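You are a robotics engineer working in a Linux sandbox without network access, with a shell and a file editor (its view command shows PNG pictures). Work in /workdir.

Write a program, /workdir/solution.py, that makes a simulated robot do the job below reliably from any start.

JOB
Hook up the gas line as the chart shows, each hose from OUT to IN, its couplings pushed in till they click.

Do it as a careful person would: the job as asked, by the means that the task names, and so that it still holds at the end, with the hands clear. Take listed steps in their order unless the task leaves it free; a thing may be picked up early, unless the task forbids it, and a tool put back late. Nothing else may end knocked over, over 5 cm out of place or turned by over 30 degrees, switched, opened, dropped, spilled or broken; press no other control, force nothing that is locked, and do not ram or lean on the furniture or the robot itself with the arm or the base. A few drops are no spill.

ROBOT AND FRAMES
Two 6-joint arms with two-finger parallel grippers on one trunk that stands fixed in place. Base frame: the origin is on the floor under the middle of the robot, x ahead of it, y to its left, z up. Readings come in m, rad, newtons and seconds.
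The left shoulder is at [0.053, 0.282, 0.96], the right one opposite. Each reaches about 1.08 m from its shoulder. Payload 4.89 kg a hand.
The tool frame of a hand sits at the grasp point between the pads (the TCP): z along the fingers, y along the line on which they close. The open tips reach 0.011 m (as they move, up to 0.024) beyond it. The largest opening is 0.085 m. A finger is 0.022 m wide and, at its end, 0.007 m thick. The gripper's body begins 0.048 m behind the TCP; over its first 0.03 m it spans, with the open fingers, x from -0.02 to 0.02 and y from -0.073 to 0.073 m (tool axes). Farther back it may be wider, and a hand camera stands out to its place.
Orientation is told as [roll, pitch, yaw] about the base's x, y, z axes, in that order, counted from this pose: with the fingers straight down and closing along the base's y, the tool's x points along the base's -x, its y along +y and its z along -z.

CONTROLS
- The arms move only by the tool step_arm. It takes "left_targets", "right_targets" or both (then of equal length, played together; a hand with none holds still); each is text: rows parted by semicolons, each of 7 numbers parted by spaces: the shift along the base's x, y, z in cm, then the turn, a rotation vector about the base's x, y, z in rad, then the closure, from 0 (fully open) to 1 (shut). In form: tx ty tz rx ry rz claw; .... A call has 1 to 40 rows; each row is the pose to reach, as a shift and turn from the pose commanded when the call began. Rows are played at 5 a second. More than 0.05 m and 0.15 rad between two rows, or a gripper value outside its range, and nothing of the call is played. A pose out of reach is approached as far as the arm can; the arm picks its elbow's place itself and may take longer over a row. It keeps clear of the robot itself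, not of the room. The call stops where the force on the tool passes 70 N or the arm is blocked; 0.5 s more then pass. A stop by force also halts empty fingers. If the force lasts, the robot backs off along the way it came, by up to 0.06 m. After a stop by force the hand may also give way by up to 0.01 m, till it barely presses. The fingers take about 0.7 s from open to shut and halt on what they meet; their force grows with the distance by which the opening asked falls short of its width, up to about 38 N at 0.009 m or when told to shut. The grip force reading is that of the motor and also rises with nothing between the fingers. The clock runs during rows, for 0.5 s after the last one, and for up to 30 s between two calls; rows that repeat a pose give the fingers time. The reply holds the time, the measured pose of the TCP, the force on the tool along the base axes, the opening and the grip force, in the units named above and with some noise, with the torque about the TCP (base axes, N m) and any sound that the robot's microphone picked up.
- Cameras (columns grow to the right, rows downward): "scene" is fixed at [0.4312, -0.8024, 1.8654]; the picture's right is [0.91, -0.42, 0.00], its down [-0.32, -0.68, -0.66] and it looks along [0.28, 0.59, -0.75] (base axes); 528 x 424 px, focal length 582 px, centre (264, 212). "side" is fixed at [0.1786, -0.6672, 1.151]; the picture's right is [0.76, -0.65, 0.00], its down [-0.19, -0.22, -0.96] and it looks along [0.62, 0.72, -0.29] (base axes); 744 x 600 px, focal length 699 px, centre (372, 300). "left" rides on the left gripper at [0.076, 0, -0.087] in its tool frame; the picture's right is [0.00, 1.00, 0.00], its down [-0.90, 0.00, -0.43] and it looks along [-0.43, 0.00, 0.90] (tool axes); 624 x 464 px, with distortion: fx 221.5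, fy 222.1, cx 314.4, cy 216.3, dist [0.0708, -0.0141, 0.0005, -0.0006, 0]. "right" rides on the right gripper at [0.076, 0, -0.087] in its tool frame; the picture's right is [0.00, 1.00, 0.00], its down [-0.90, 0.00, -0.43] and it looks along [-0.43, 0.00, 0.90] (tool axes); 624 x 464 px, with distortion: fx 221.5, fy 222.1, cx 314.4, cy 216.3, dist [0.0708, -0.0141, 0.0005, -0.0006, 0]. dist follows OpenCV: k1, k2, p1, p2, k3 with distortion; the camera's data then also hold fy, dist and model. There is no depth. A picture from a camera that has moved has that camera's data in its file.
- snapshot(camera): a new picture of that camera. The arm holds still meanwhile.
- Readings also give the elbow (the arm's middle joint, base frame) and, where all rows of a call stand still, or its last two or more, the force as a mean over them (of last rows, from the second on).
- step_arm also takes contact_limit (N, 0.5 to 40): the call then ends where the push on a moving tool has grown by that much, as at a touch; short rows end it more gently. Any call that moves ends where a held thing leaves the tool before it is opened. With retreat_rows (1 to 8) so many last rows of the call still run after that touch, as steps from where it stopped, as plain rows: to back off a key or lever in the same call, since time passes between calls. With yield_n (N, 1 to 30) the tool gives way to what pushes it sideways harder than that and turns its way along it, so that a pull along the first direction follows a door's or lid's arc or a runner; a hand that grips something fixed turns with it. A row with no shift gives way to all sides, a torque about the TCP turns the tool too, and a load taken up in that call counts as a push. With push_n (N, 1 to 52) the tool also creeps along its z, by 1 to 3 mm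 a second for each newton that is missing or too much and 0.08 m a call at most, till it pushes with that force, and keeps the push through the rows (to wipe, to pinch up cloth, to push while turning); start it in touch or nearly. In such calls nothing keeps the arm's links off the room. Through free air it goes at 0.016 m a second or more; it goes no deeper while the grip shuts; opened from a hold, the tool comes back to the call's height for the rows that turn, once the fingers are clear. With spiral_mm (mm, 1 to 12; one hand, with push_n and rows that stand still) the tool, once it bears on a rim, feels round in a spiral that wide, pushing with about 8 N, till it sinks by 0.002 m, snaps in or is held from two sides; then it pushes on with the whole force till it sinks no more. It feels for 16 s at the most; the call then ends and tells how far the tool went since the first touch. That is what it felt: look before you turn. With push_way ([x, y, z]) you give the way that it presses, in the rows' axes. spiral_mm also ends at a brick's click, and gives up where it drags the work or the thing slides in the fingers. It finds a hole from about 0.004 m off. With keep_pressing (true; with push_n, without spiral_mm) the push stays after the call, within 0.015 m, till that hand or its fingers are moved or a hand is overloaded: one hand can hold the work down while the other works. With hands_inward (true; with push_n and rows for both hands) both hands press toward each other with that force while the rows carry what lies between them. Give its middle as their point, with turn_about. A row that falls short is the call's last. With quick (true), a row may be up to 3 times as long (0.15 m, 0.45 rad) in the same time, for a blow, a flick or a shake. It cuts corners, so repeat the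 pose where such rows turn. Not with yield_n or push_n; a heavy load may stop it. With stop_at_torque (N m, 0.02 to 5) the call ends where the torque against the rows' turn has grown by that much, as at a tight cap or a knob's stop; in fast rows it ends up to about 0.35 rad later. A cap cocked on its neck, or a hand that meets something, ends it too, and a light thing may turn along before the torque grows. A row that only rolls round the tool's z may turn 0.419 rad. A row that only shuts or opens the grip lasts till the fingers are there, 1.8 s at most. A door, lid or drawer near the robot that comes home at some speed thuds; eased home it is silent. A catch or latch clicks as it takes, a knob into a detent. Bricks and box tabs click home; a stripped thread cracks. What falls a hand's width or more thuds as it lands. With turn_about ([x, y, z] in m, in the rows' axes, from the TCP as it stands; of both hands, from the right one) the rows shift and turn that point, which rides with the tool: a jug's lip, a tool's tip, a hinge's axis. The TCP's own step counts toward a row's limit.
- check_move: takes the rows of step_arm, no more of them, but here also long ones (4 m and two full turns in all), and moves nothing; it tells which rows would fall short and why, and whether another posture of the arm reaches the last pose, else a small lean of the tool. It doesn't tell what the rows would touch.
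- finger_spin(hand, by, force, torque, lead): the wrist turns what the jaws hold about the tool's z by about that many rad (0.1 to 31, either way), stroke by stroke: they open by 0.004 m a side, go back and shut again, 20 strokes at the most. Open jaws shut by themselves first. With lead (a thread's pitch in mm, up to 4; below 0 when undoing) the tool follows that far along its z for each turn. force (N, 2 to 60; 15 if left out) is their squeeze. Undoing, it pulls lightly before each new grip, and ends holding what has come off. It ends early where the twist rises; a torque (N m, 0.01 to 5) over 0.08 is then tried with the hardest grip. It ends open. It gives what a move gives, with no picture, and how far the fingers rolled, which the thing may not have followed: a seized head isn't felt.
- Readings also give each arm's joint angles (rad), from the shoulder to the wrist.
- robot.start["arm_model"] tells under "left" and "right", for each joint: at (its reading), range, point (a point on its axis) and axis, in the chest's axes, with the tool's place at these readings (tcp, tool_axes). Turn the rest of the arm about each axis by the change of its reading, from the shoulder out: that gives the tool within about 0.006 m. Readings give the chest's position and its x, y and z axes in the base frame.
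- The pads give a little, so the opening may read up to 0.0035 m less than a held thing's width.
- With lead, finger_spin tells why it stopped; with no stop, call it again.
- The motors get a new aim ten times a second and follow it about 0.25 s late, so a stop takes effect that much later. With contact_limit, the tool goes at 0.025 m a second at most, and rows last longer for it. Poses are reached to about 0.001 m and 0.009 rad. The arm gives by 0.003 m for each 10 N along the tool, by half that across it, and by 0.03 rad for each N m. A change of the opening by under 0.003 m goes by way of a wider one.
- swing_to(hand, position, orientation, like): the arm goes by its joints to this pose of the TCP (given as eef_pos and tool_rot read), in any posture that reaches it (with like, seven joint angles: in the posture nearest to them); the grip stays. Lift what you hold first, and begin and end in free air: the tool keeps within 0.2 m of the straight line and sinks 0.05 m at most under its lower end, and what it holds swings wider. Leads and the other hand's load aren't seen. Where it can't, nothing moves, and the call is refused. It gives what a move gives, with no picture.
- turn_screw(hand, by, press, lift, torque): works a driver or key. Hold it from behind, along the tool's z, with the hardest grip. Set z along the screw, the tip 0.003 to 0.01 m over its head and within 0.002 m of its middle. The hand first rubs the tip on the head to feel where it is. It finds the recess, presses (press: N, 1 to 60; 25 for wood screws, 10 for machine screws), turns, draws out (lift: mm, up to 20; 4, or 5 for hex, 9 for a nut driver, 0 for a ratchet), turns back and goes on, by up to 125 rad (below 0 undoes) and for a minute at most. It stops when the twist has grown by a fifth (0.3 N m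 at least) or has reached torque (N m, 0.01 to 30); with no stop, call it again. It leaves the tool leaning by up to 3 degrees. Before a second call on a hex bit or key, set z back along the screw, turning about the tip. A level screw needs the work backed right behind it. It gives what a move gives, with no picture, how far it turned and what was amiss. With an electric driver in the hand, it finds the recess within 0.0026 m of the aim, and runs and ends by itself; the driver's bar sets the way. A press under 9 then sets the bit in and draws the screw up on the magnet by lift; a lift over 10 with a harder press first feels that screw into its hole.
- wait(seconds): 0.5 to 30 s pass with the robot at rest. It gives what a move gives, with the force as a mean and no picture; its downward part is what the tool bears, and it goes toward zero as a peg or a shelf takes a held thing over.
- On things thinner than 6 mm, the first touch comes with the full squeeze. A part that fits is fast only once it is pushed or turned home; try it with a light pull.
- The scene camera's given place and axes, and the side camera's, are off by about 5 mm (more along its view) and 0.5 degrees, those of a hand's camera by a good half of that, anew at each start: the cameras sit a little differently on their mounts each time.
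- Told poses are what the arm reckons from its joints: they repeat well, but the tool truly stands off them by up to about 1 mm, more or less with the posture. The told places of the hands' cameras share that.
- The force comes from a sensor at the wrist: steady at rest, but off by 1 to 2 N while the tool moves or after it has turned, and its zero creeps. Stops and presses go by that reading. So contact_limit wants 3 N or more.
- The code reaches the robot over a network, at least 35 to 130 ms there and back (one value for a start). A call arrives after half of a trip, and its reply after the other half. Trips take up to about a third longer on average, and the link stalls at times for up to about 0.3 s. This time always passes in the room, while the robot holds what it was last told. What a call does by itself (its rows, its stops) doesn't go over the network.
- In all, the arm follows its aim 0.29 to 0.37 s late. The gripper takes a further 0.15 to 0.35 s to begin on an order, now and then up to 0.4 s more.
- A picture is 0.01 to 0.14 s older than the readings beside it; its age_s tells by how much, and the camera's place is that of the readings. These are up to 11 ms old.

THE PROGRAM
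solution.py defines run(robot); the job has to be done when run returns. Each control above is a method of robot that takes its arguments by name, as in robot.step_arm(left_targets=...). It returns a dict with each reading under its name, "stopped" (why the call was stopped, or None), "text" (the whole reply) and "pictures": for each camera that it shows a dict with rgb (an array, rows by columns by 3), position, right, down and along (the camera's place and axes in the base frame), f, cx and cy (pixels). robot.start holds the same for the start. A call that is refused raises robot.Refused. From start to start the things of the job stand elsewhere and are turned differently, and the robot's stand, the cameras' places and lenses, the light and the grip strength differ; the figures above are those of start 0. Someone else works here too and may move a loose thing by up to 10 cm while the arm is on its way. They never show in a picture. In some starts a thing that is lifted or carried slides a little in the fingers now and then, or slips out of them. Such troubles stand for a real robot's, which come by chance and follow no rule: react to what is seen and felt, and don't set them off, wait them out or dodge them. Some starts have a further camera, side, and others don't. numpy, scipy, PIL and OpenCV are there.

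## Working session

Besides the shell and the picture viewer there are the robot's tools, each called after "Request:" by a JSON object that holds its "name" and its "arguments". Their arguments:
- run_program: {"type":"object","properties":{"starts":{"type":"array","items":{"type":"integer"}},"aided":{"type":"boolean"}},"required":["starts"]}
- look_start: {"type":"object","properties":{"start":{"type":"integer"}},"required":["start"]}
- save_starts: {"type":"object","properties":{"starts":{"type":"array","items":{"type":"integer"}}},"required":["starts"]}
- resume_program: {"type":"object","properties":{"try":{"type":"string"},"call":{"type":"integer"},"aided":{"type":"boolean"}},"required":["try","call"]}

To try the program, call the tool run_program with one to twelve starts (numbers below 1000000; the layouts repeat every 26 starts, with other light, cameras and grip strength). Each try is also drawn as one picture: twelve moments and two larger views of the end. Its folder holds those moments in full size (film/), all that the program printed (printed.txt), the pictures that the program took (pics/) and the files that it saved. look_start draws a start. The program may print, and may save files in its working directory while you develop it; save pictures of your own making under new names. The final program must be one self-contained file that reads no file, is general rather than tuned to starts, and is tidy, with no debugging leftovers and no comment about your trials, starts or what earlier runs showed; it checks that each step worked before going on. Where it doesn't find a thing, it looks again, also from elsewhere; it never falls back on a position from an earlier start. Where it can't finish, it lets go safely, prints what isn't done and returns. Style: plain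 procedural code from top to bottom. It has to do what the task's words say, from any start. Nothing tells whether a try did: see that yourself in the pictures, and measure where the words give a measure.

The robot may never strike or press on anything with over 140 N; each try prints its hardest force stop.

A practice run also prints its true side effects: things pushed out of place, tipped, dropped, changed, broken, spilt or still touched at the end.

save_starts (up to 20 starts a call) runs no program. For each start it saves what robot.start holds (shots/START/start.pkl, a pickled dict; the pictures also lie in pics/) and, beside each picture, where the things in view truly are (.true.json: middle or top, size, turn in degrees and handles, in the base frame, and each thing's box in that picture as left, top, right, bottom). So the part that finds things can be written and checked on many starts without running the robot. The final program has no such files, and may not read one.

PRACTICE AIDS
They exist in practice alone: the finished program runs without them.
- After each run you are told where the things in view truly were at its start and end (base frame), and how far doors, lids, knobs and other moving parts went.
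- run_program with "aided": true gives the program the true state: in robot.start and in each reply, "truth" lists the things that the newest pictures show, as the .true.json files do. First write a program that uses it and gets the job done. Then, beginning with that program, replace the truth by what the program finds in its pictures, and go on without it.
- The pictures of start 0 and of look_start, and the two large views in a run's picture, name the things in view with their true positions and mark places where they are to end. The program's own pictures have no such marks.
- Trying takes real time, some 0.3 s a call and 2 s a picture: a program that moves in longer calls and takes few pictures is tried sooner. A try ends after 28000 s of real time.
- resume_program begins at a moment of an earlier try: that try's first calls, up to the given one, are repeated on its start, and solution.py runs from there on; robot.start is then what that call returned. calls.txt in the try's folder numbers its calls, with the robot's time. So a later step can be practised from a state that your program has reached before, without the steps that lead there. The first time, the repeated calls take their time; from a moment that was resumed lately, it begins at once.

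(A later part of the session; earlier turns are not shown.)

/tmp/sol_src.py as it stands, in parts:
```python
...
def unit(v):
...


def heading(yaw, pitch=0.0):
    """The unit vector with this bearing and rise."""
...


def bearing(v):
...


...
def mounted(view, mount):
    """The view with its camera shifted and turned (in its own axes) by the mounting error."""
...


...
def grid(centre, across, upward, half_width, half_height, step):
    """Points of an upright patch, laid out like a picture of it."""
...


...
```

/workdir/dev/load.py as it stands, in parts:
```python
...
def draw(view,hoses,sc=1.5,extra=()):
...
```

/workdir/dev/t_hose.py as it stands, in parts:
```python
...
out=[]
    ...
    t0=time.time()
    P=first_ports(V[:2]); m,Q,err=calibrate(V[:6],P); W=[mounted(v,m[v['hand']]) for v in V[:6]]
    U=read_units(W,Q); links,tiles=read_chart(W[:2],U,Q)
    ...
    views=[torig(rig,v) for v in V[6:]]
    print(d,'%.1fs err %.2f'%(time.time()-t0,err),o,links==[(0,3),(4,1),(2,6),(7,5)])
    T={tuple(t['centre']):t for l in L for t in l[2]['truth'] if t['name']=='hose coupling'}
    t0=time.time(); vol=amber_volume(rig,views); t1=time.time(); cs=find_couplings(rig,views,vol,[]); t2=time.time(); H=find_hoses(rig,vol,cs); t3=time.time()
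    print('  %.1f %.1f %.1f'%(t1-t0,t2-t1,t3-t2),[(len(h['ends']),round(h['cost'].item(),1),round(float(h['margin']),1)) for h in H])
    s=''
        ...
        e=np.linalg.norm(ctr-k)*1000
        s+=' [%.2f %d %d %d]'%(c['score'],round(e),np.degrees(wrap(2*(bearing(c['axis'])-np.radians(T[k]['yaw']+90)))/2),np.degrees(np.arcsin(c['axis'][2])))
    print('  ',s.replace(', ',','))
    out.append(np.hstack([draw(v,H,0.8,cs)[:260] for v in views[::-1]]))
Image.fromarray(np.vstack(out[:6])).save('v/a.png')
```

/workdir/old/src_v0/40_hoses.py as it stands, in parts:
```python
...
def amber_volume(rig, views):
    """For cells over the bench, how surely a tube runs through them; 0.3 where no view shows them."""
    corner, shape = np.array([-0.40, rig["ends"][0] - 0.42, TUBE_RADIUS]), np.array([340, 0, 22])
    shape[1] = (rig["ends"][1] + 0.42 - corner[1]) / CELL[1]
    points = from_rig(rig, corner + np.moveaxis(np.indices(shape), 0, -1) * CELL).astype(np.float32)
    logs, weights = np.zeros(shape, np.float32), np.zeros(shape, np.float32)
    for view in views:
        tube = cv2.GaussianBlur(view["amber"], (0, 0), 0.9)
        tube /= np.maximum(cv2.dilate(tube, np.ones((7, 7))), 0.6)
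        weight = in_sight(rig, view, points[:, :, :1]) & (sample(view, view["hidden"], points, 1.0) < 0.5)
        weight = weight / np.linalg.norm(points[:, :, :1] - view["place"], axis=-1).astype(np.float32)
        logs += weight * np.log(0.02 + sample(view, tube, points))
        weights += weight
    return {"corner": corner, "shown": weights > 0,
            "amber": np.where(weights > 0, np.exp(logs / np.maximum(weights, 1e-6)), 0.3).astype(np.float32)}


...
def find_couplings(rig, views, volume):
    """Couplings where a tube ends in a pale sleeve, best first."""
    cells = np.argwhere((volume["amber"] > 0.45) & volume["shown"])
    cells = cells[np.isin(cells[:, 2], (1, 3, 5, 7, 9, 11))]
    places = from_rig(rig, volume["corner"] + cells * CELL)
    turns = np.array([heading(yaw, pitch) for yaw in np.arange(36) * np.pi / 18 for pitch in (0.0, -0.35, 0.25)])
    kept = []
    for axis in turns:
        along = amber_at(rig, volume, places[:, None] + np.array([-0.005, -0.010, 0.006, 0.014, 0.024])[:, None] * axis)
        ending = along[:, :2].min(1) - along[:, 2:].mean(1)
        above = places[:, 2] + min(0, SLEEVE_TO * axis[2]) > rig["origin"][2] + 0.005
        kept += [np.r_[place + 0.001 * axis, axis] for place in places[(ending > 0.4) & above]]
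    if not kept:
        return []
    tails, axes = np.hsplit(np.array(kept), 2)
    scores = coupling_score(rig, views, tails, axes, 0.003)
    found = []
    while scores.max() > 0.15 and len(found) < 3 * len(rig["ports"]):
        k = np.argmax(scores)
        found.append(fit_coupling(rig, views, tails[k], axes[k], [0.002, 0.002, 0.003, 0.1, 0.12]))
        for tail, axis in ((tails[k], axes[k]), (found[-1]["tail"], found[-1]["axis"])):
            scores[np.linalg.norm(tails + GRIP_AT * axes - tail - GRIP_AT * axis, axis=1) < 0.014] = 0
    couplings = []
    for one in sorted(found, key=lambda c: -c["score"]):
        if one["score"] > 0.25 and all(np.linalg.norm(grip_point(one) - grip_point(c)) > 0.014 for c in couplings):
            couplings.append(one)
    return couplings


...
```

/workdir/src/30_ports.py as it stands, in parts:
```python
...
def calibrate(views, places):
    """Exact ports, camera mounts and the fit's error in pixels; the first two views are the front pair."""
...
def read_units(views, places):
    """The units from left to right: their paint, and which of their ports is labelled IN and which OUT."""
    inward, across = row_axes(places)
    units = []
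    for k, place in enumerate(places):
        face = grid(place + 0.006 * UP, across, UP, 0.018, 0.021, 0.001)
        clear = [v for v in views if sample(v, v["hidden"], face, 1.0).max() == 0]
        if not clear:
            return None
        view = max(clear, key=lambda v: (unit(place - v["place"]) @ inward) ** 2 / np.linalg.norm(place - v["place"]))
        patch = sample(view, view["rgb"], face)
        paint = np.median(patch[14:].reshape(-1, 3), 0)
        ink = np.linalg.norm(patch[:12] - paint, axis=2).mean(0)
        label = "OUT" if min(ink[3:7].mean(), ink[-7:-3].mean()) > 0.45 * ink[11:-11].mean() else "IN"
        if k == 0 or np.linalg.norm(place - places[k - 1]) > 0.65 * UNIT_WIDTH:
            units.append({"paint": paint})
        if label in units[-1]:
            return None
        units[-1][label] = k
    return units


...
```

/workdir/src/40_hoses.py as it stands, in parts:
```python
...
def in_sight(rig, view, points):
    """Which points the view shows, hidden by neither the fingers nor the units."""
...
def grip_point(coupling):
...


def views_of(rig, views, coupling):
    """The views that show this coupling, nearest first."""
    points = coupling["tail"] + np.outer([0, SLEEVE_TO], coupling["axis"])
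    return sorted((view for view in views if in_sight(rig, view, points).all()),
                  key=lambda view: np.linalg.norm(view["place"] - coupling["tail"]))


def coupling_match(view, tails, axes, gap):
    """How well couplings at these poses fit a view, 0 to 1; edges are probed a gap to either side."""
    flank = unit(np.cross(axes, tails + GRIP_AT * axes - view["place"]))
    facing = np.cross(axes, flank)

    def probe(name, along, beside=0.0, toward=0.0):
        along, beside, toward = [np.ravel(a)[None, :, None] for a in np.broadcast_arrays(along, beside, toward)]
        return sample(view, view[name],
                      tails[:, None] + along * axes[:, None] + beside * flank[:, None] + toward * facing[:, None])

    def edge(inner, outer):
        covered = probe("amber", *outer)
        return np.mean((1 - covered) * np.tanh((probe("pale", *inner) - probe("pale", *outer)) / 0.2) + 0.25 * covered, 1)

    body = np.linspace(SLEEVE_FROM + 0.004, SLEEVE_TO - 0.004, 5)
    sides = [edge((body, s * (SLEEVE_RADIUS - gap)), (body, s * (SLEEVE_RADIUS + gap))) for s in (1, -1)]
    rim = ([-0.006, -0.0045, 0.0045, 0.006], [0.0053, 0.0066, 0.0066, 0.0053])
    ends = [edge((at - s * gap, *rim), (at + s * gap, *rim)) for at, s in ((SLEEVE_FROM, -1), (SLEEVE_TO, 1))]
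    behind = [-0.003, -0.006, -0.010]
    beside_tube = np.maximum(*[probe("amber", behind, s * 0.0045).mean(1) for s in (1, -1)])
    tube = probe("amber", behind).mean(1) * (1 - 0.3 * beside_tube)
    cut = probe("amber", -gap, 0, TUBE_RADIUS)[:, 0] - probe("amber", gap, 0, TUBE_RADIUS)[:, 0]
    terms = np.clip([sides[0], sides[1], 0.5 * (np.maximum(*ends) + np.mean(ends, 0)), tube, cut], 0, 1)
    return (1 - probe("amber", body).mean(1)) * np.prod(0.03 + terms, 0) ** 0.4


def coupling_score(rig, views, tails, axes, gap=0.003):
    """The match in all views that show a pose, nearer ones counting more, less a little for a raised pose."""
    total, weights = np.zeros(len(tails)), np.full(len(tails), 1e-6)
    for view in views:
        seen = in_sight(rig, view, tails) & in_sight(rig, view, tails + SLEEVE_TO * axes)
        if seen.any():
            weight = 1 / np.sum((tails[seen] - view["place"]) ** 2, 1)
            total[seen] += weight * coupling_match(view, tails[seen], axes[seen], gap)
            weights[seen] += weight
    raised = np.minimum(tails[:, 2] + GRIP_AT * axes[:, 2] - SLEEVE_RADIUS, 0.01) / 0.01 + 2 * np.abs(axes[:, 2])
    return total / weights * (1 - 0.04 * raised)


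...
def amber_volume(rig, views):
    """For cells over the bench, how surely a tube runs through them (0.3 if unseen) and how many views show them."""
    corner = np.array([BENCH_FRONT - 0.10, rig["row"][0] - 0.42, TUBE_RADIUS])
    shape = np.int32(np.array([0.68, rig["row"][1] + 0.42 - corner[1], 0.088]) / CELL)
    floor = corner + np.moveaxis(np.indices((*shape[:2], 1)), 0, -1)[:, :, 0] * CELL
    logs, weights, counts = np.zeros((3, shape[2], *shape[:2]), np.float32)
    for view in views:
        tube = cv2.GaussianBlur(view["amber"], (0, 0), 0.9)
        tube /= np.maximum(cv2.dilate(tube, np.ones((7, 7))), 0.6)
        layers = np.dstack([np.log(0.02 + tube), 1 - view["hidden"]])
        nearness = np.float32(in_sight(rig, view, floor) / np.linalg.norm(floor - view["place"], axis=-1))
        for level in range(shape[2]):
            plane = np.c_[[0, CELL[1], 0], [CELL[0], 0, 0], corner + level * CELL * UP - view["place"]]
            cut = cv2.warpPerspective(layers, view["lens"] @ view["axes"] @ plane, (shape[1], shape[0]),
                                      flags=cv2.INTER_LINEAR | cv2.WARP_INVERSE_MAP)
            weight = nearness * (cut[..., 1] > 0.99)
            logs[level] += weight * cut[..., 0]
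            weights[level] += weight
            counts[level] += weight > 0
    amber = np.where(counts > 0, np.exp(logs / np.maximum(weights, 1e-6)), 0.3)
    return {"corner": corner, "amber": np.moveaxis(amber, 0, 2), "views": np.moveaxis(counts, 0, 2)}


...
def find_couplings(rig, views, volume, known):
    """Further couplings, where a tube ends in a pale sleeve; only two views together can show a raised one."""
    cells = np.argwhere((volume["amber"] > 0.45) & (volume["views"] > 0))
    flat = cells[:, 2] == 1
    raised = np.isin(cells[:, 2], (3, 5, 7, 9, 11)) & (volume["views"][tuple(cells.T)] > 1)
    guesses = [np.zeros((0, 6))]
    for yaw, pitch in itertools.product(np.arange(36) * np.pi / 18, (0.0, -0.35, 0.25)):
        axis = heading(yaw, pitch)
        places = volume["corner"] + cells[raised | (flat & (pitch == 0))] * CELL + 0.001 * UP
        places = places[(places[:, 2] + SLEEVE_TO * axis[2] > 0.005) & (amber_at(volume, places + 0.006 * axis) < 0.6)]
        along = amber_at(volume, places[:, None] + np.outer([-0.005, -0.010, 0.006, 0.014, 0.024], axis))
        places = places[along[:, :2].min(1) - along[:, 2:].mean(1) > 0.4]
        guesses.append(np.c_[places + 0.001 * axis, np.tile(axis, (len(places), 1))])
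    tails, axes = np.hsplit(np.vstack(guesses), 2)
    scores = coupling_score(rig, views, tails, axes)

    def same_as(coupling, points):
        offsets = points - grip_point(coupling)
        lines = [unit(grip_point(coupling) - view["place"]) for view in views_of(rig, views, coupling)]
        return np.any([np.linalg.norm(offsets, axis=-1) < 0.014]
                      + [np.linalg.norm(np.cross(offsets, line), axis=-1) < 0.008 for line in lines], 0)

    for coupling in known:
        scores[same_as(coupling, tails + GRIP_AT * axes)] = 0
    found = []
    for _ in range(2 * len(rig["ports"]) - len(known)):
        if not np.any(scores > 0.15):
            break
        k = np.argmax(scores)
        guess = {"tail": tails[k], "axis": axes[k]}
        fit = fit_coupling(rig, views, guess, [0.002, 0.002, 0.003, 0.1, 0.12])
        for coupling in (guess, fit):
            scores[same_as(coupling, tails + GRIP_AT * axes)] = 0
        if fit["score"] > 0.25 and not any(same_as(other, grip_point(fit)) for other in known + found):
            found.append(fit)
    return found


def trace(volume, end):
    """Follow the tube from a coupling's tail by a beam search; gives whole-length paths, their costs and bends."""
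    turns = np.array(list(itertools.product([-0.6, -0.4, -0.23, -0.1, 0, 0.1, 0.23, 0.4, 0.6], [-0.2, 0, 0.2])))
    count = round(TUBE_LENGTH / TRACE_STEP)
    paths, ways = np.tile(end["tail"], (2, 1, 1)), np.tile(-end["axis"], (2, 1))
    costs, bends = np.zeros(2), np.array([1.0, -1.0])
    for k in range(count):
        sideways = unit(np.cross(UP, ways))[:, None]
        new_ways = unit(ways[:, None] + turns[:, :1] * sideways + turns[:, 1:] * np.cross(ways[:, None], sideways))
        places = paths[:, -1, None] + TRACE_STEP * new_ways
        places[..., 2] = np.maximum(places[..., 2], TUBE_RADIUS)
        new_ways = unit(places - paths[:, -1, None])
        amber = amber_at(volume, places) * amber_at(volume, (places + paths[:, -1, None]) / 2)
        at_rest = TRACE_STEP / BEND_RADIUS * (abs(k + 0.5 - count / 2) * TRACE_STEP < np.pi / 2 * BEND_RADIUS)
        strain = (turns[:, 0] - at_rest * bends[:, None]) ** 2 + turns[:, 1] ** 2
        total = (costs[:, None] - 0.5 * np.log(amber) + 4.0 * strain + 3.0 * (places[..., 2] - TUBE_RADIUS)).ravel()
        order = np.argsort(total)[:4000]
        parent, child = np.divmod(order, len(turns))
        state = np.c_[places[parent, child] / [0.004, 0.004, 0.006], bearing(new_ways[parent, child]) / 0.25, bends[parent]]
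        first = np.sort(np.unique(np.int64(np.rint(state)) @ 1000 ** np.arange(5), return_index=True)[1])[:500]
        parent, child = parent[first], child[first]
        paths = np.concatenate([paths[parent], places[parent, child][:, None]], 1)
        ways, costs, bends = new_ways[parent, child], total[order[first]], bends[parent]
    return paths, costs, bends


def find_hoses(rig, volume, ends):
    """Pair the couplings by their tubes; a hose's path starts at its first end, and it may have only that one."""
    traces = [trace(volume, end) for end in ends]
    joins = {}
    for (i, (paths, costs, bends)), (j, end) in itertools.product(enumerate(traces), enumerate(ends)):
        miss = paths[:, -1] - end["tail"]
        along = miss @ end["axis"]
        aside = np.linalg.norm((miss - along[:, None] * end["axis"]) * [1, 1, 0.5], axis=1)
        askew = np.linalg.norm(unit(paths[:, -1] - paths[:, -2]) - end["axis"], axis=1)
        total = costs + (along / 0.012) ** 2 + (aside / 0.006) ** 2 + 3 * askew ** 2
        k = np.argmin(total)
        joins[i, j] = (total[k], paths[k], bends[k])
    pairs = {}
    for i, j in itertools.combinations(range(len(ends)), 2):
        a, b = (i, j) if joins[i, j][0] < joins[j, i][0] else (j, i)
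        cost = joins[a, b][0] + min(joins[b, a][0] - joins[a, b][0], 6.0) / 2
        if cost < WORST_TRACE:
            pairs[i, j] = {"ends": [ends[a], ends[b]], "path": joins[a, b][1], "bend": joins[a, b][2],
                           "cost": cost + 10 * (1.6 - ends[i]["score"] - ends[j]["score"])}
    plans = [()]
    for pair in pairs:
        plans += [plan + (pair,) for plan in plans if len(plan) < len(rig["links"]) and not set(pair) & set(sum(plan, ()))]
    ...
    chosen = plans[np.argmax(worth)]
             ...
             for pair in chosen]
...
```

View /workdir/v/a.png

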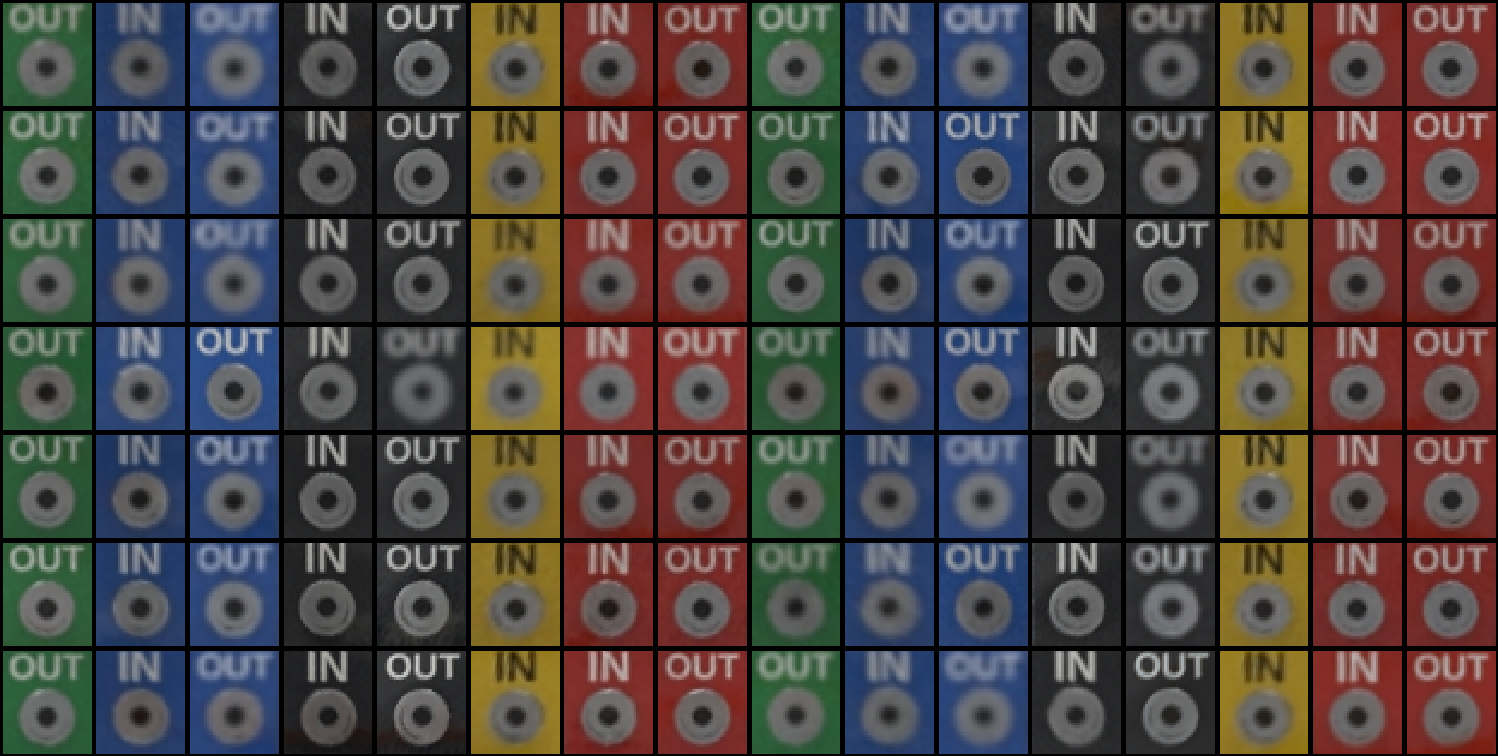

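```bash
cd /workdir; python3 - <<'E'
s=open('src/30_ports.py').read()
s=s.replace("paint = np.median(patch[14:].reshape(-1, 3), 0)","paint = np.median(patch[14:, np.r_[:4, -4:0]].reshape(-1, 3), 0)")
open('src/30_ports.py','w').write(s)
s=open('dev/t_hose.py').read()
s=s.replace("calibrate(V[:6],P); W=[mounted(v,m[v['hand']]) for v in V[:6]]","calibrate(V[:8],P); W=[mounted(v,m[v['hand']]) for v in V[:8]]")
open('dev/t_hose.py','w').write(s)
E
python3 dev/t_hose.py
```

```text
runs/009_start0 2.4s err 0.09 [0.8686 0.0358 0.724 ] True
  0.3 0.7 0.7 [(2, 10.2, 44.8), (2, 8.8, 46.2), (2, 14.4, 40.6), (2, 21.3, 33.7)]
    [0.98 2 1 0] [1.01 1 0 1] [0.99 1 0 0] [0.95 1 0 -1] [0.95 2 0 1] [0.87 2 1 0] [0.85 2 2 0] [0.87 2 1 0]
runs/009_start14 2.4s err 0.09 [0.8694 0.0354 0.7256] True
  0.3 0.9 1.3 [(2, 13.6, 41.4), (2, 10.0, 45.0), (2, 10.3, 44.7), (2, 11.6, 43.4)]
    [1.02 1 0 0] [1.01 2 0 0] [0.92 2 0 2] [0.95 1 1 0] [0.96 2 0 0] [0.92 1 0 0] [0.89 2 0 0] [0.75 2 0 0] [0.43 88 7 0] [0.34 133 -52 0] [0.37 120 43 0] [0.27 156 34 0] [0.30 97 -34 0]
runs/009_start16 2.5s err 0.08 [0.8689 0.0345 0.726 ] True
  0.3 1.0 1.4 [(2, 13.6, 41.4), (2, 13.3, 41.7), (2, 17.1, 11.1), (2, 14.2, 40.8)]
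    [0.96 3 0 2] [0.93 1 0 0] [0.94 2 0 0] [0.89 1 -1 0] [0.88 1 1 0] [0.77 2 0 0] [0.88 2 -1 -2] [0.79 1 -1 0] [0.31 49 -39 13] [0.30 188 -53 14] [0.30 82 -36 0] [0.29 35 -48 0] [0.28 201 -24 0] [0.26 130 75 14]
runs/009_start21 2.4s err 0.08 [ 0.8698 -0.0138  0.7249] True
  0.2 0.8 1.1 [(2, 10.6, 44.4), (2, 10.5, 20.6), (2, 10.1, 44.9), (2, 9.1, 45.9)]
    [0.95 1 0 0] [0.95 1 0 0] [0.98 1 0 0] [0.97 1 0 0] [0.90 1 1 4] [0.90 1 0 0] [0.81 0 0 0] [0.60 5 -8 -12] [0.39 90 29 0] [0.28 71 -31 9] [0.26 79 -16 0]
runs/009_start22 2.3s err 0.06 [0.8694 0.0357 0.7253] True
  0.2 0.7 0.8 [(2, 9.3, 45.7), (2, 10.1, 44.9), (2, 14.2, 40.8), (2, 10.9, 44.1)]
    [0.97 1 0 0] [0.98 0 0 0] [1.01 1 0 0] [0.89 1 0 0] [0.93 1 0 0] [0.89 1 1 0] [0.92 1 1 0] [0.90 1 0 0] [0.31 127 -22 -14]
runs/009_start25 2.2s err 0.08 [0.8688 0.0353 0.7246] True
  0.2 1.0 1.5 [(2, 9.9, 28.6), (2, 10.6, 27.9), (2, 5.5, 22.6), (2, 11.8, 17.4)]
    [0.99 0 1 0] [0.99 0 1 1] [0.96 2 0 0] [0.96 1 0 0] [0.93 1 1 0] [0.90 1 0 0] [0.87 17 0 -22] [0.81 0 1 -1] [0.36 42 50 0] [0.33 86 -9 14] [0.35 98 25 6] [0.38 68 27 0] [0.35 106 -20 16] [0.34 52 53 -19] [0.33 88 -20 14] [0.26 200 -31 14]
runs/008_start1 2.5s err 0.09 [0.869  0.035  0.7243] True
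  0.1 0.6 1.2 [(2, 14.5, 40.5), (2, 29.0, 2.8), (2, 16.4, 38.6), (2, 5.0, 24.1)]
    [1.01 2 0 0] [1.02 2 1 0] [1.00 1 0 0] [0.99 2 1 0] [1.04 1 0 0] [0.97 1 0 0] [1.01 1 0 0] [0.98 1 0 -1] [0.47 81 31 14] [0.35 36 41 0] [0.34 122 64 0] [0.32 71 25 14] [0.30 139 60 0]
runs/008_start14 2.5s err 0.08 [0.8691 0.0352 0.7254] True
  0.1 0.6 1.0 [(2, 10.3, 44.7), (2, 8.5, 46.5), (2, 50.9, 4.1), (2, 39.1, 0.8)]
    [0.97 1 0 0] [0.98 2 0 0] [0.96 1 0 0] [1.01 1 0 0] [0.47 33 -39 0] [0.36 151 -27 0] [0.34 71 26 0] [0.38 41 -32 0] [0.38 86 -32 0] [0.66 2 2 0]
runs/008_start18 2.3s err 0.08 [ 0.8695 -0.0144  0.7251] True
  0.1 0.6 1.5 [(2, 7.9, 18.4), (2, 1.4, 25.0), (2, 3.9, 22.5), (2, 12.7, 13.6)]
    [0.98 0 0 0] [0.94 0 -1 0] [0.88 1 -2 0] [0.97 1 0 0] [0.86 2 2 0] [0.77 2 2 0] [0.96 1 1 0] [0.91 1 0 0] [0.40 38 34 7] [0.35 140 -27 0] [0.35 155 -10 0] [0.31 124 36 0] [0.31 132 27 0] [0.28 133 -60 14] [0.30 73 -23 3]
runs/008_start22 2.4s err 0.08 [0.8693 0.0357 0.7254] True
  0.1 0.5 0.9 [(2, 5.9, 49.1), (2, 12.8, 42.2), (2, 9.0, 46.0), (2, 3.1, 51.9)]
    [0.99 1 -1 0] [0.96 1 0 0] [0.97 1 0 0] [0.98 1 0 0] [0.91 1 0 0] [1.02 1 -1 0] [0.95 1 0 0] [0.97 1 0 0] [0.33 239 70 0]
runs/008_start23 2.3s err 0.08 [ 0.8686 -0.0152  0.7237] True
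  0.1 0.6 1.5 [(2, 19.6, 4.3), (2, 10.5, 14.7), (2, 10.5, 18.9), (2, 25.8, 2.4)]
    [1.03 2 -1 0] [0.98 2 0 0] [0.95 2 1 0] [0.90 2 1 -1] [0.89 2 1 0] [0.97 1 0 -1] [0.91 2 0 -1] [0.73 2 0 0] [0.36 7 52 0] [0.30 62 -58 15] [0.30 106 39 0] [0.29 104 -10 14] [0.28 87 5 0] [0.26 94 -40 0] [0.27 92 32 0]
runs/008_start24 2.9s err 0.10 [0.8692 0.0358 0.7262] True
  0.2 0.6 1.9 [(2, 19.3, 35.7), (2, 1.7, 5.3), (2, 3.5, 51.5), (2, 13.9, 41.1)]
    [1.01 1 0 0] [1.00 2 0 0] [0.96 1 1 0] [0.94 1 0 0] [0.98 2 0 0] [0.93 1 0 0] [0.91 1 0 0] [0.92 2 0 0] [0.29 74 57 0] [0.33 185 79 0] [0.31 102 -53 14] [0.30 117 -40 0] [0.25 32 16 0] [0.30 101 28 15]
runs/008_start5 3.3s err 0.07 [ 0.8698 -0.0154  0.7253] True
  0.2 0.8 1.2 [(2, 12.3, 42.7), (2, 13.7, 41.3), (2, 13.5, 41.5), (2, 30.8, 24.2)]
    [0.95 2 -1 0] [0.94 1 1 0] [0.95 1 1 0] [0.92 2 1 0] [1.00 1 0 0] [0.84 1 1 0] [0.95 2 0 0] [0.29 159 15 0] [0.29 170 -46 0]
runs/008_start7 3.2s err 0.09 [0.8701 0.036  0.7249] True
  0.2 0.8 2.0 [(2, 23.8, 21.2), (2, 12.4, 3.6), (2, 13.0, 8.4), (2, 33.9, 3.6)]
    [0.97 1 1 0] [0.90 1 0 0] [0.89 2 0 0] [0.89 7 0 0] [0.95 1 0 0] [0.97 1 0 0] [0.92 1 1 0] [0.38 42 -53 3] [0.34 136 47 0] [0.34 88 -60 0] [0.36 71 -57 2] [0.34 109 -4 14] [0.32 83 -54 0] [0.33 36 -19 0] [0.30 149 9 0]
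```

```bash
cd /workdir; python3 - <<'E'
s=open('src/40_hoses.py').read()
s=s.replace('''def views_of(rig, views, coupling):
    """The views that show this coupling, nearest first."""
    points = coupling["tail"] + np.outer([0, SLEEVE_TO], coupling["axis"])
    return sorted((view for view in views if in_sight(rig, view, points).all()),
''','''def shows(rig, view, tails, axes):
    return in_sight(rig, view, tails) & in_sight(rig, view, tails + SLEEVE_TO * axes)


def views_of(rig, views, coupling):
    """The views that show this coupling, nearest first."""
    return sorted((view for view in views if shows(rig, view, coupling["tail"], coupling["axis"])),
''')
s=s.replace('''        seen = in_sight(rig, view, tails) & in_sight(rig, view, tails + SLEEVE_TO * axes)
''','''        seen = shows(rig, view, tails, axes)
''')
s=s.replace('''    raised = np.isin(cells[:, 2], (3, 5, 7, 9, 11)) & (volume["views"][tuple(cells.T)] > 1)
''','''    raised = np.isin(cells[:, 2], (3, 5, 7, 9, 11))
''')
s=s.replace('''    tails, axes = np.hsplit(np.vstack(guesses), 2)
    scores''','''    tails, axes = np.hsplit(np.vstack(guesses), 2)
    sure = (tails[:, 2] < SLEEVE_RADIUS + 0.002) | (sum(np.int32(shows(rig, view, tails, axes)) for view in views) > 1)
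    tails, axes = tails[sure], axes[sure]
    scores''')
s=s.replace('''(volume["views"] > 0))''','''volume["shown"])''')
s=s.replace('''    logs, weights, counts = np.zeros((3, shape[2], *shape[:2]), np.float32)''','''    logs, weights = np.zeros((2, shape[2], *shape[:2]), np.float32)''')
s=s.replace('''            counts[level] += weight > 0
''','')
s=s.replace('''np.where(counts > 0,''','''np.where(weights > 0,''').replace('''"views": np.moveaxis(counts, 0, 2)}''','''"shown": np.moveaxis(weights > 0, 0, 2)}''')
s=s.replace(''' how surely a tube runs through them (0.3 if unseen) and how many views show them."""''',''' how surely a tube runs through them; 0.3 where no view shows them."""''')
s=s.replace('''cost + 10 * (1.6 - ends[i]["score"] - ends[j]["score"])}''','''cost + sum(40 * max(0.7 - ends[k]["score"], 0) for k in (i, j))}''')
s=s.replace('''fit["score"] > 0.25 and''','''fit["score"] > 0.3 and''')
open('src/40_hoses.py','w').write(s)
s=open('dev/t_hose.py').read()
s=s.replace("    out.append(","    if d.endswith(('t7','t21','8_start1','t23')): out.append(").replace("draw(v,H,0.8,cs)[:260] for v in views[::-1]","draw(v,H,1.5,cs)[:400] for v in views[:2][::-1]")
s=s.replace("    print(d,'%.1fs err %.2f'%(time.time()-t0,err),o,links==[(0,3),(4,1),(2,6),(7,5)])\n","").replace("print('  %.1f %.1f %.1f'%(t1-t0,t2-t1,t3-t2)","print(d[5:],'%.1f'%(t3-t0)")
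s=s.replace("        s+=' [%.2f","        if e>3 or c['score']<0.7: s+=' [%.2f")
open('dev/t_hose.py','w').write(s)
E
python3 dev/t_hose.py
```

```text
009_start0 2.2 [(2, 13.6, 41.4), (2, 12.9, 42.1), (2, 16.4, 38.6), (2, 22.7, 32.3)]
   
009_start14 3.1 [(2, 15.3, 39.7), (2, 13.3, 41.7), (2, 13.5, 41.5), (2, 13.7, 41.3)]
    [0.43 88 7 0] [0.34 133 -52 0] [0.37 120 43 0] [0.33 190 -18 3] [0.35 145 49 21]
009_start16 2.5 [(2, 14.9, 40.1), (2, 15.4, 39.6), (2, 19.3, 33.1), (2, 15.0, 40.0)]
    [0.96 3 0 2] [0.31 49 -39 13]
009_start21 2.5 [(2, 13.9, 41.1), (2, 13.8, 25.4), (2, 12.9, 42.1), (2, 10.2, 44.8)]
    [0.60 5 -8 -12] [0.39 90 29 0] [0.30 61 -27 1]
009_start22 2.3 [(2, 12.9, 42.1), (2, 13.5, 41.5), (2, 16.1, 38.9), (2, 13.1, 41.9)]
    [0.31 127 -22 -14]
009_start25 3.4 [(2, 13.8, 41.2), (2, 13.5, 41.5), (2, 8.2, 29.6), (2, 12.6, 26.5)]
    [0.87 17 0 -22] [0.36 42 50 0] [0.35 98 25 6] [0.38 68 27 0] [0.35 106 -20 16] [0.34 52 53 -19] [0.31 71 -15 7] [0.32 87 -9 14]
008_start1 2.5 [(2, 18.6, 36.4), (2, 36.1, 4.4), (2, 20.6, 34.4), (2, 8.8, 27.5)]
    [0.35 36 41 0] [0.49 83 30 18] [0.34 122 64 0]
008_start14 2.4 [(2, 13.5, 41.5), (2, 12.3, 42.7), (1, 44.0, 0.0), (1, 10.5, 0.0), (1, 36.6, 0.0), (1, 10.2, 0.0)]
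    [0.47 33 -39 0] [0.36 151 -27 0] [0.34 71 26 0] [0.38 41 -32 0] [0.38 86 -32 0] [0.66 2 2 0]
008_start18 2.9 [(2, 11.4, 35.1), (2, 3.6, 42.9), (2, 4.1, 40.7), (2, 15.3, 31.1)]
    [0.40 38 34 7] [0.35 140 -27 0] [0.35 155 -10 0] [0.31 124 36 0] [0.31 132 27 0] [0.31 153 -60 14]
008_start22 2.2 [(2, 10.0, 45.0), (2, 16.1, 38.9), (2, 12.0, 43.0), (2, 6.2, 48.8)]
    [0.33 239 70 0]
008_start23 2.4 [(2, 23.0, 9.0), (2, 11.6, 23.7), (2, 31.8, 21.9), (2, 13.2, 40.5)]
    [0.36 7 52 0] [0.30 79 -70 0] [0.32 96 -77 0]
008_start24 2.2 [(2, 22.7, 32.3), (2, 5.5, 16.2), (2, 6.5, 48.5), (2, 16.2, 38.8)]
    [0.32 88 56 0] [0.33 185 79 0] [0.38 102 66 0]
008_start5 1.8 [(2, 15.3, 39.7), (2, 17.2, 37.8), (2, 15.1, 39.9), (1, 3.1, 0.0)]
   
008_start7 2.7 [(2, 35.7, 19.3), (2, 22.6, 1.8), (2, 15.3, 37.0), (1, 9.9, 0.0), (1, 50.6, 0.0)]
    [0.89 7 0 0] [0.38 42 -53 3] [0.34 136 47 0] [0.34 88 -60 0] [0.36 71 -57 2] [0.32 83 -54 0] [0.33 36 -19 0] [0.31 99 -49 14]
```

View /workdir/v/a.png

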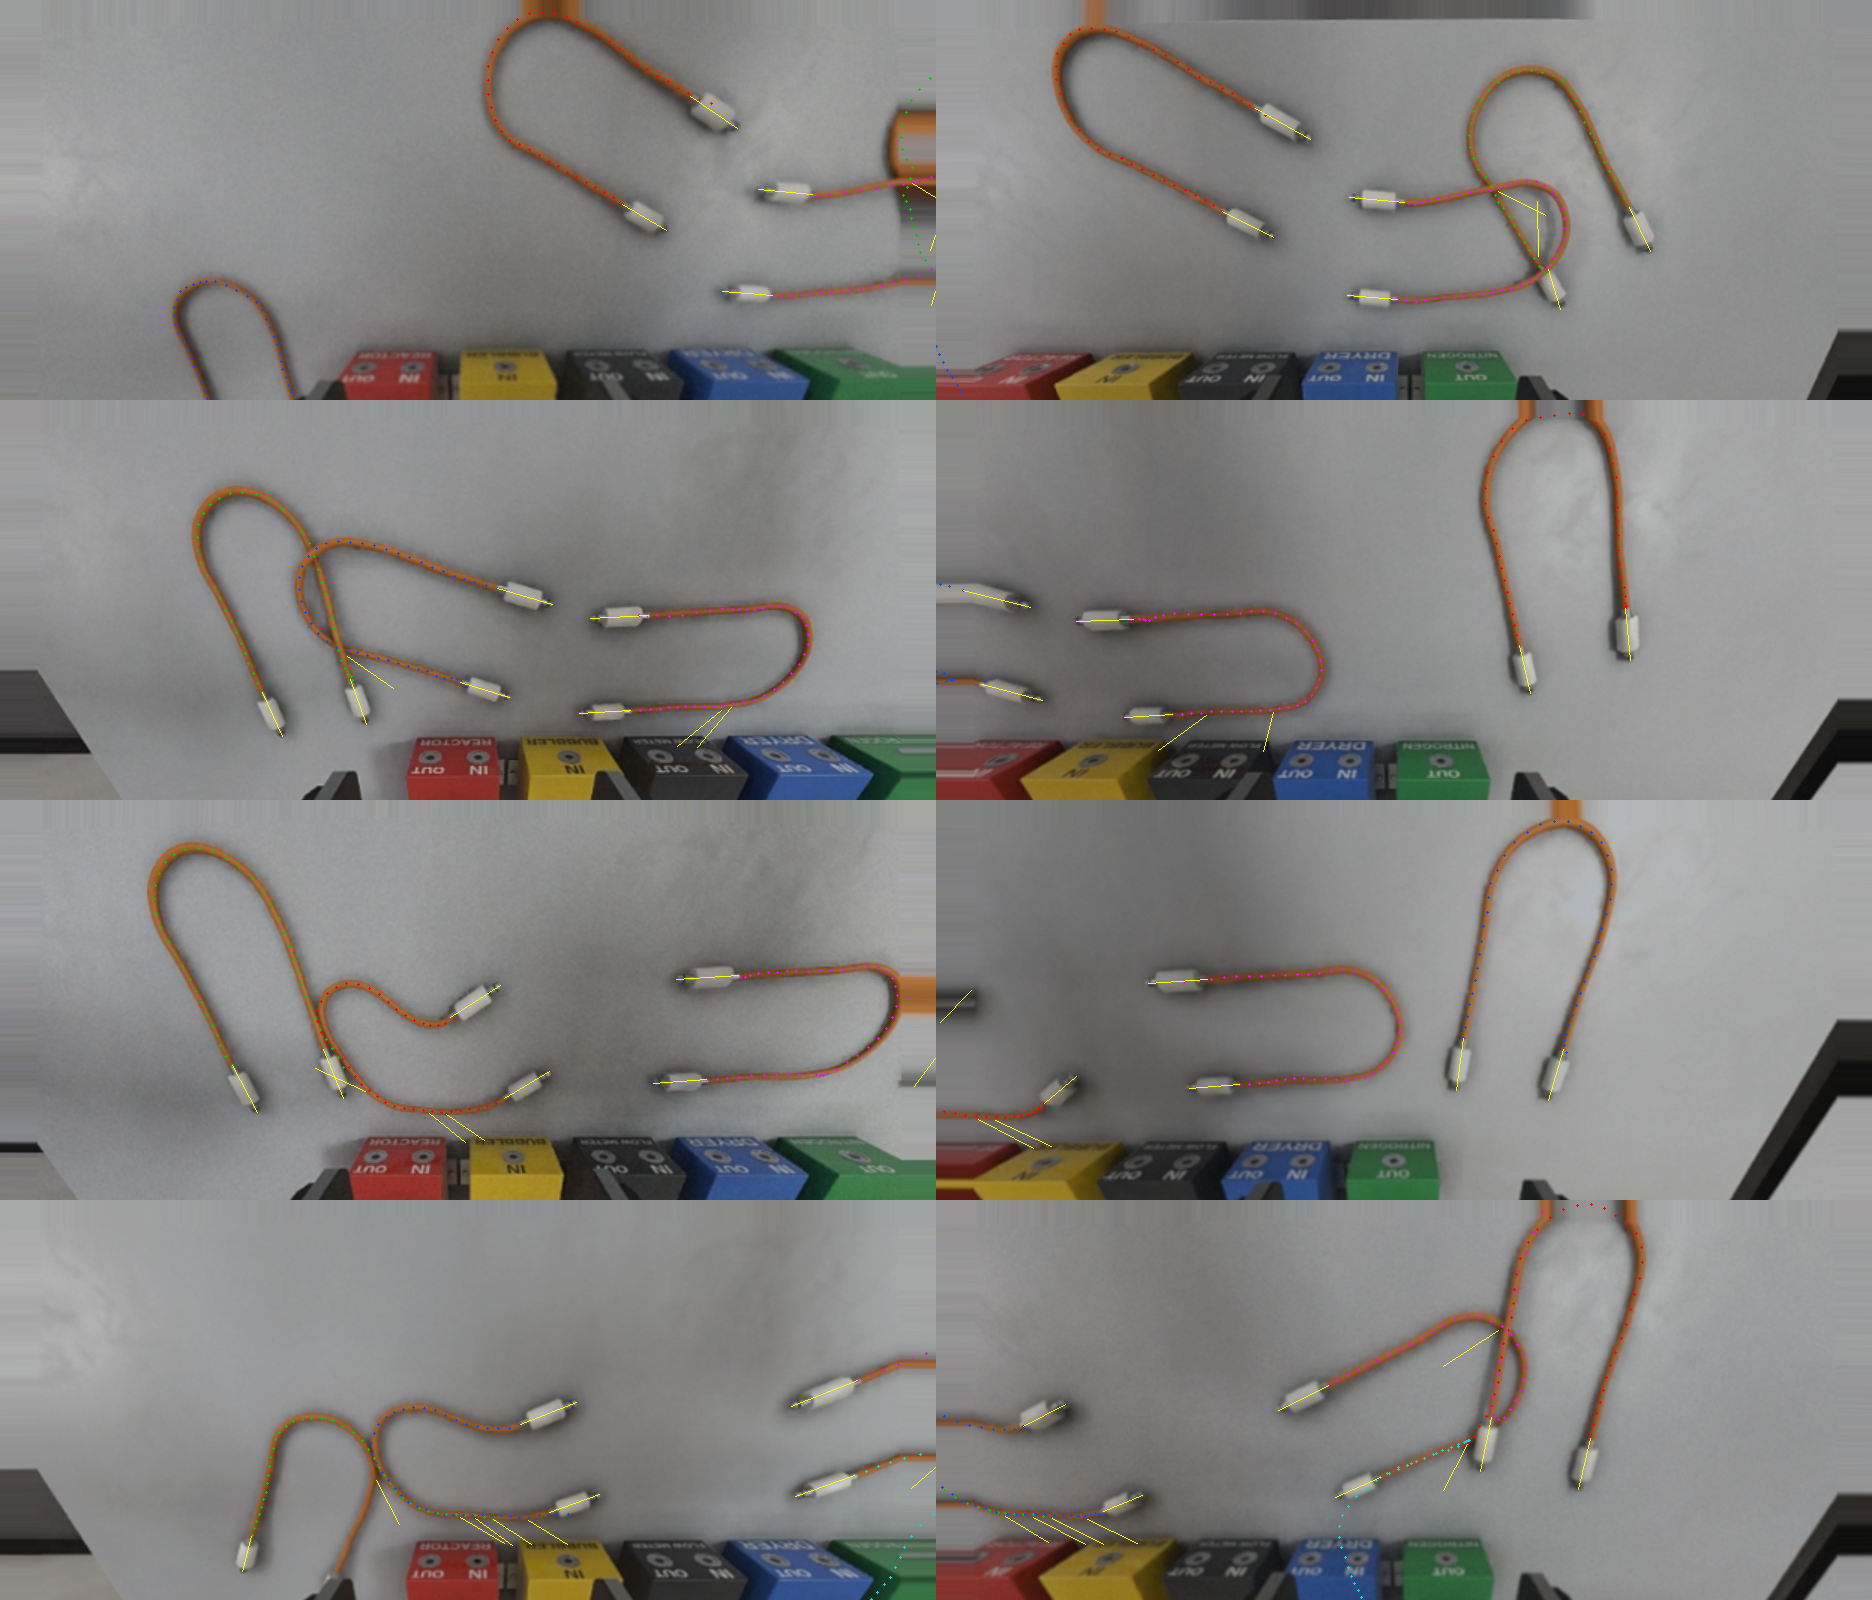

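```bash
cd /workdir; python3 - <<'E'
s=open('src/40_hoses.py').read()
s=s.replace('''        places = paths[:, -1, None] + TRACE_STEP * new_ways
        places[..., 2] = np.maximum(places[..., 2], TUBE_RADIUS)
        new_ways = unit(places - paths[:, -1, None])
''','''        lowest = np.maximum((TUBE_RADIUS - paths[:, -1, 2:]) / TRACE_STEP, -0.6)
        new_ways = heading(bearing(new_ways), np.arcsin(np.clip(new_ways[..., 2], lowest, 0.6)))
        places = paths[:, -1, None] + TRACE_STEP * new_ways
''')
s=s.replace("behind = [-0.003, -0.006, -0.010]","behind = [-0.003, -0.007, -0.011, -0.016]")
s=s.replace('''    traces = [trace(volume, end) for end in ends]
''','''    for end in (end for end in ends if end["score"] > 0.55):
        under = grid(grip_point(end), end["axis"], np.cross(UP, end["axis"]), 0.022, 0.011, 0.001)
        i, j = np.clip(np.rint((under - volume["corner"]) / CELL).astype(int), 0, np.array(volume["amber"].shape) - 1).T[:2]
        volume["amber"][i, j, :2] = np.maximum(volume["amber"][i, j, :2], 0.4)
    traces = [trace(volume, end) for end in ends]
''')
open('src/40_hoses.py','w').write(s)
s=open('dev/t_hose.py').read()
s=s.replace("        if e>3 or","        if e>10 and c['score']>.6: print(c,[(v['place'],coupling_match(v,c['tail'][None],c['axis'][None],0.003)) for v in views_of(rig,views,c)]); tt=(np.array(k)-o)@rig['axes'].T-0.026*heading(bearing(c['axis'])); print(tt,[(coupling_match(v,tt[None],heading(bearing(c['axis']))[None],0.003),shows(rig,v,tt,c['axis'])) for v in views])\n        if e>3 or")
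open('dev/t_hose.py','w').write(s)
E
python3 dev/t_hose.py
```

```text
009_start0 1.9 [(2, 7.9, 47.1), (2, 7.7, 47.3), (2, 9.6, 45.4), (2, 8.8, 46.2)]
   
009_start14 2.6 [(2, 11.4, 43.6), (2, 8.8, 40.0), (2, 8.2, 46.8), (2, 7.6, 47.4)]
    [0.39 85 10 0] [0.33 189 -18 9] [0.36 122 38 0]
009_start16 2.2 [(2, 9.0, 46.0), (2, 8.6, 46.4), (2, 8.9, 46.1), (2, 8.5, 46.5)]
   
009_start21 2.2 [(2, 8.1, 46.9), (2, 15.4, 39.6), (2, 9.4, 45.6), (2, 8.9, 46.1)]
    [0.47 7 3 -4] [0.36 90 29 0]
009_start22 1.9 [(2, 8.5, 46.5), (2, 8.3, 46.7), (2, 11.0, 44.0), (2, 7.3, 47.7)]
   
009_start25 2.9 [(2, 8.0, 47.0), (2, 7.8, 34.3), (2, 8.0, 47.0), (2, 7.4, 33.3)]
    [0.31 42 50 0] [0.33 106 -21 12] [0.33 98 24 5] [0.36 68 27 0]
008_start1 2.4 [(2, 12.8, 42.2), (2, 5.6, 23.3), (2, 6.3, 48.7), (2, 8.1, 46.9)]
    [0.99 5 0 -3] [0.35 36 41 0] [0.42 83 29 20] [0.30 123 63 0]
008_start14 2.2 [(2, 7.6, 47.4), (2, 7.7, 47.3), (2, 40.2, 14.8), (1, 10.7, 0.0), (1, 35.2, 0.0)]
    [0.42 34 -34 0] [0.35 151 -26 0] [0.35 70 23 0] [0.65 2 1 0] [0.37 87 -29 0]
008_start18 2.7 [(2, 7.3, 47.7), (2, 4.1, 50.9), (2, 4.2, 50.8), (2, 7.6, 28.6)]
    [0.35 140 -26 0] [0.35 154 9 0] [0.37 37 30 10] [0.32 123 35 0] [0.32 77 -15 14]
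008_start22 2.1 [(2, 6.6, 48.4), (2, 8.4, 46.6), (2, 7.0, 48.0), (2, 5.3, 49.7)]
    [0.33 239 70 0]
008_start23 2.2 [(2, 11.8, 43.2), (2, 6.7, 26.7), (2, 7.8, 47.2), (2, 7.9, 47.1)]
    [0.37 7 51 0]
008_start24 2.4 [(2, 7.5, 47.5), (2, 4.5, 15.9), (2, 4.9, 50.1), (2, 8.3, 46.7)]
    [0.34 185 79 0] [0.39 98 69 0] [0.35 194 -73 1]
008_start5 2.0 [(2, 7.2, 47.8), (2, 7.8, 47.2), (2, 7.4, 47.6), (1, 3.3, 0.0)]
   
008_start7 2.6 [(2, 16.0, 39.0), (2, 24.8, 6.6), (2, 9.6, 16.9), (2, 9.9, 45.1)]
    [0.89 7 0 0] [0.36 43 -54 0] [0.32 138 36 0] [0.35 42 -52 3] [0.31 86 -60 0]
```

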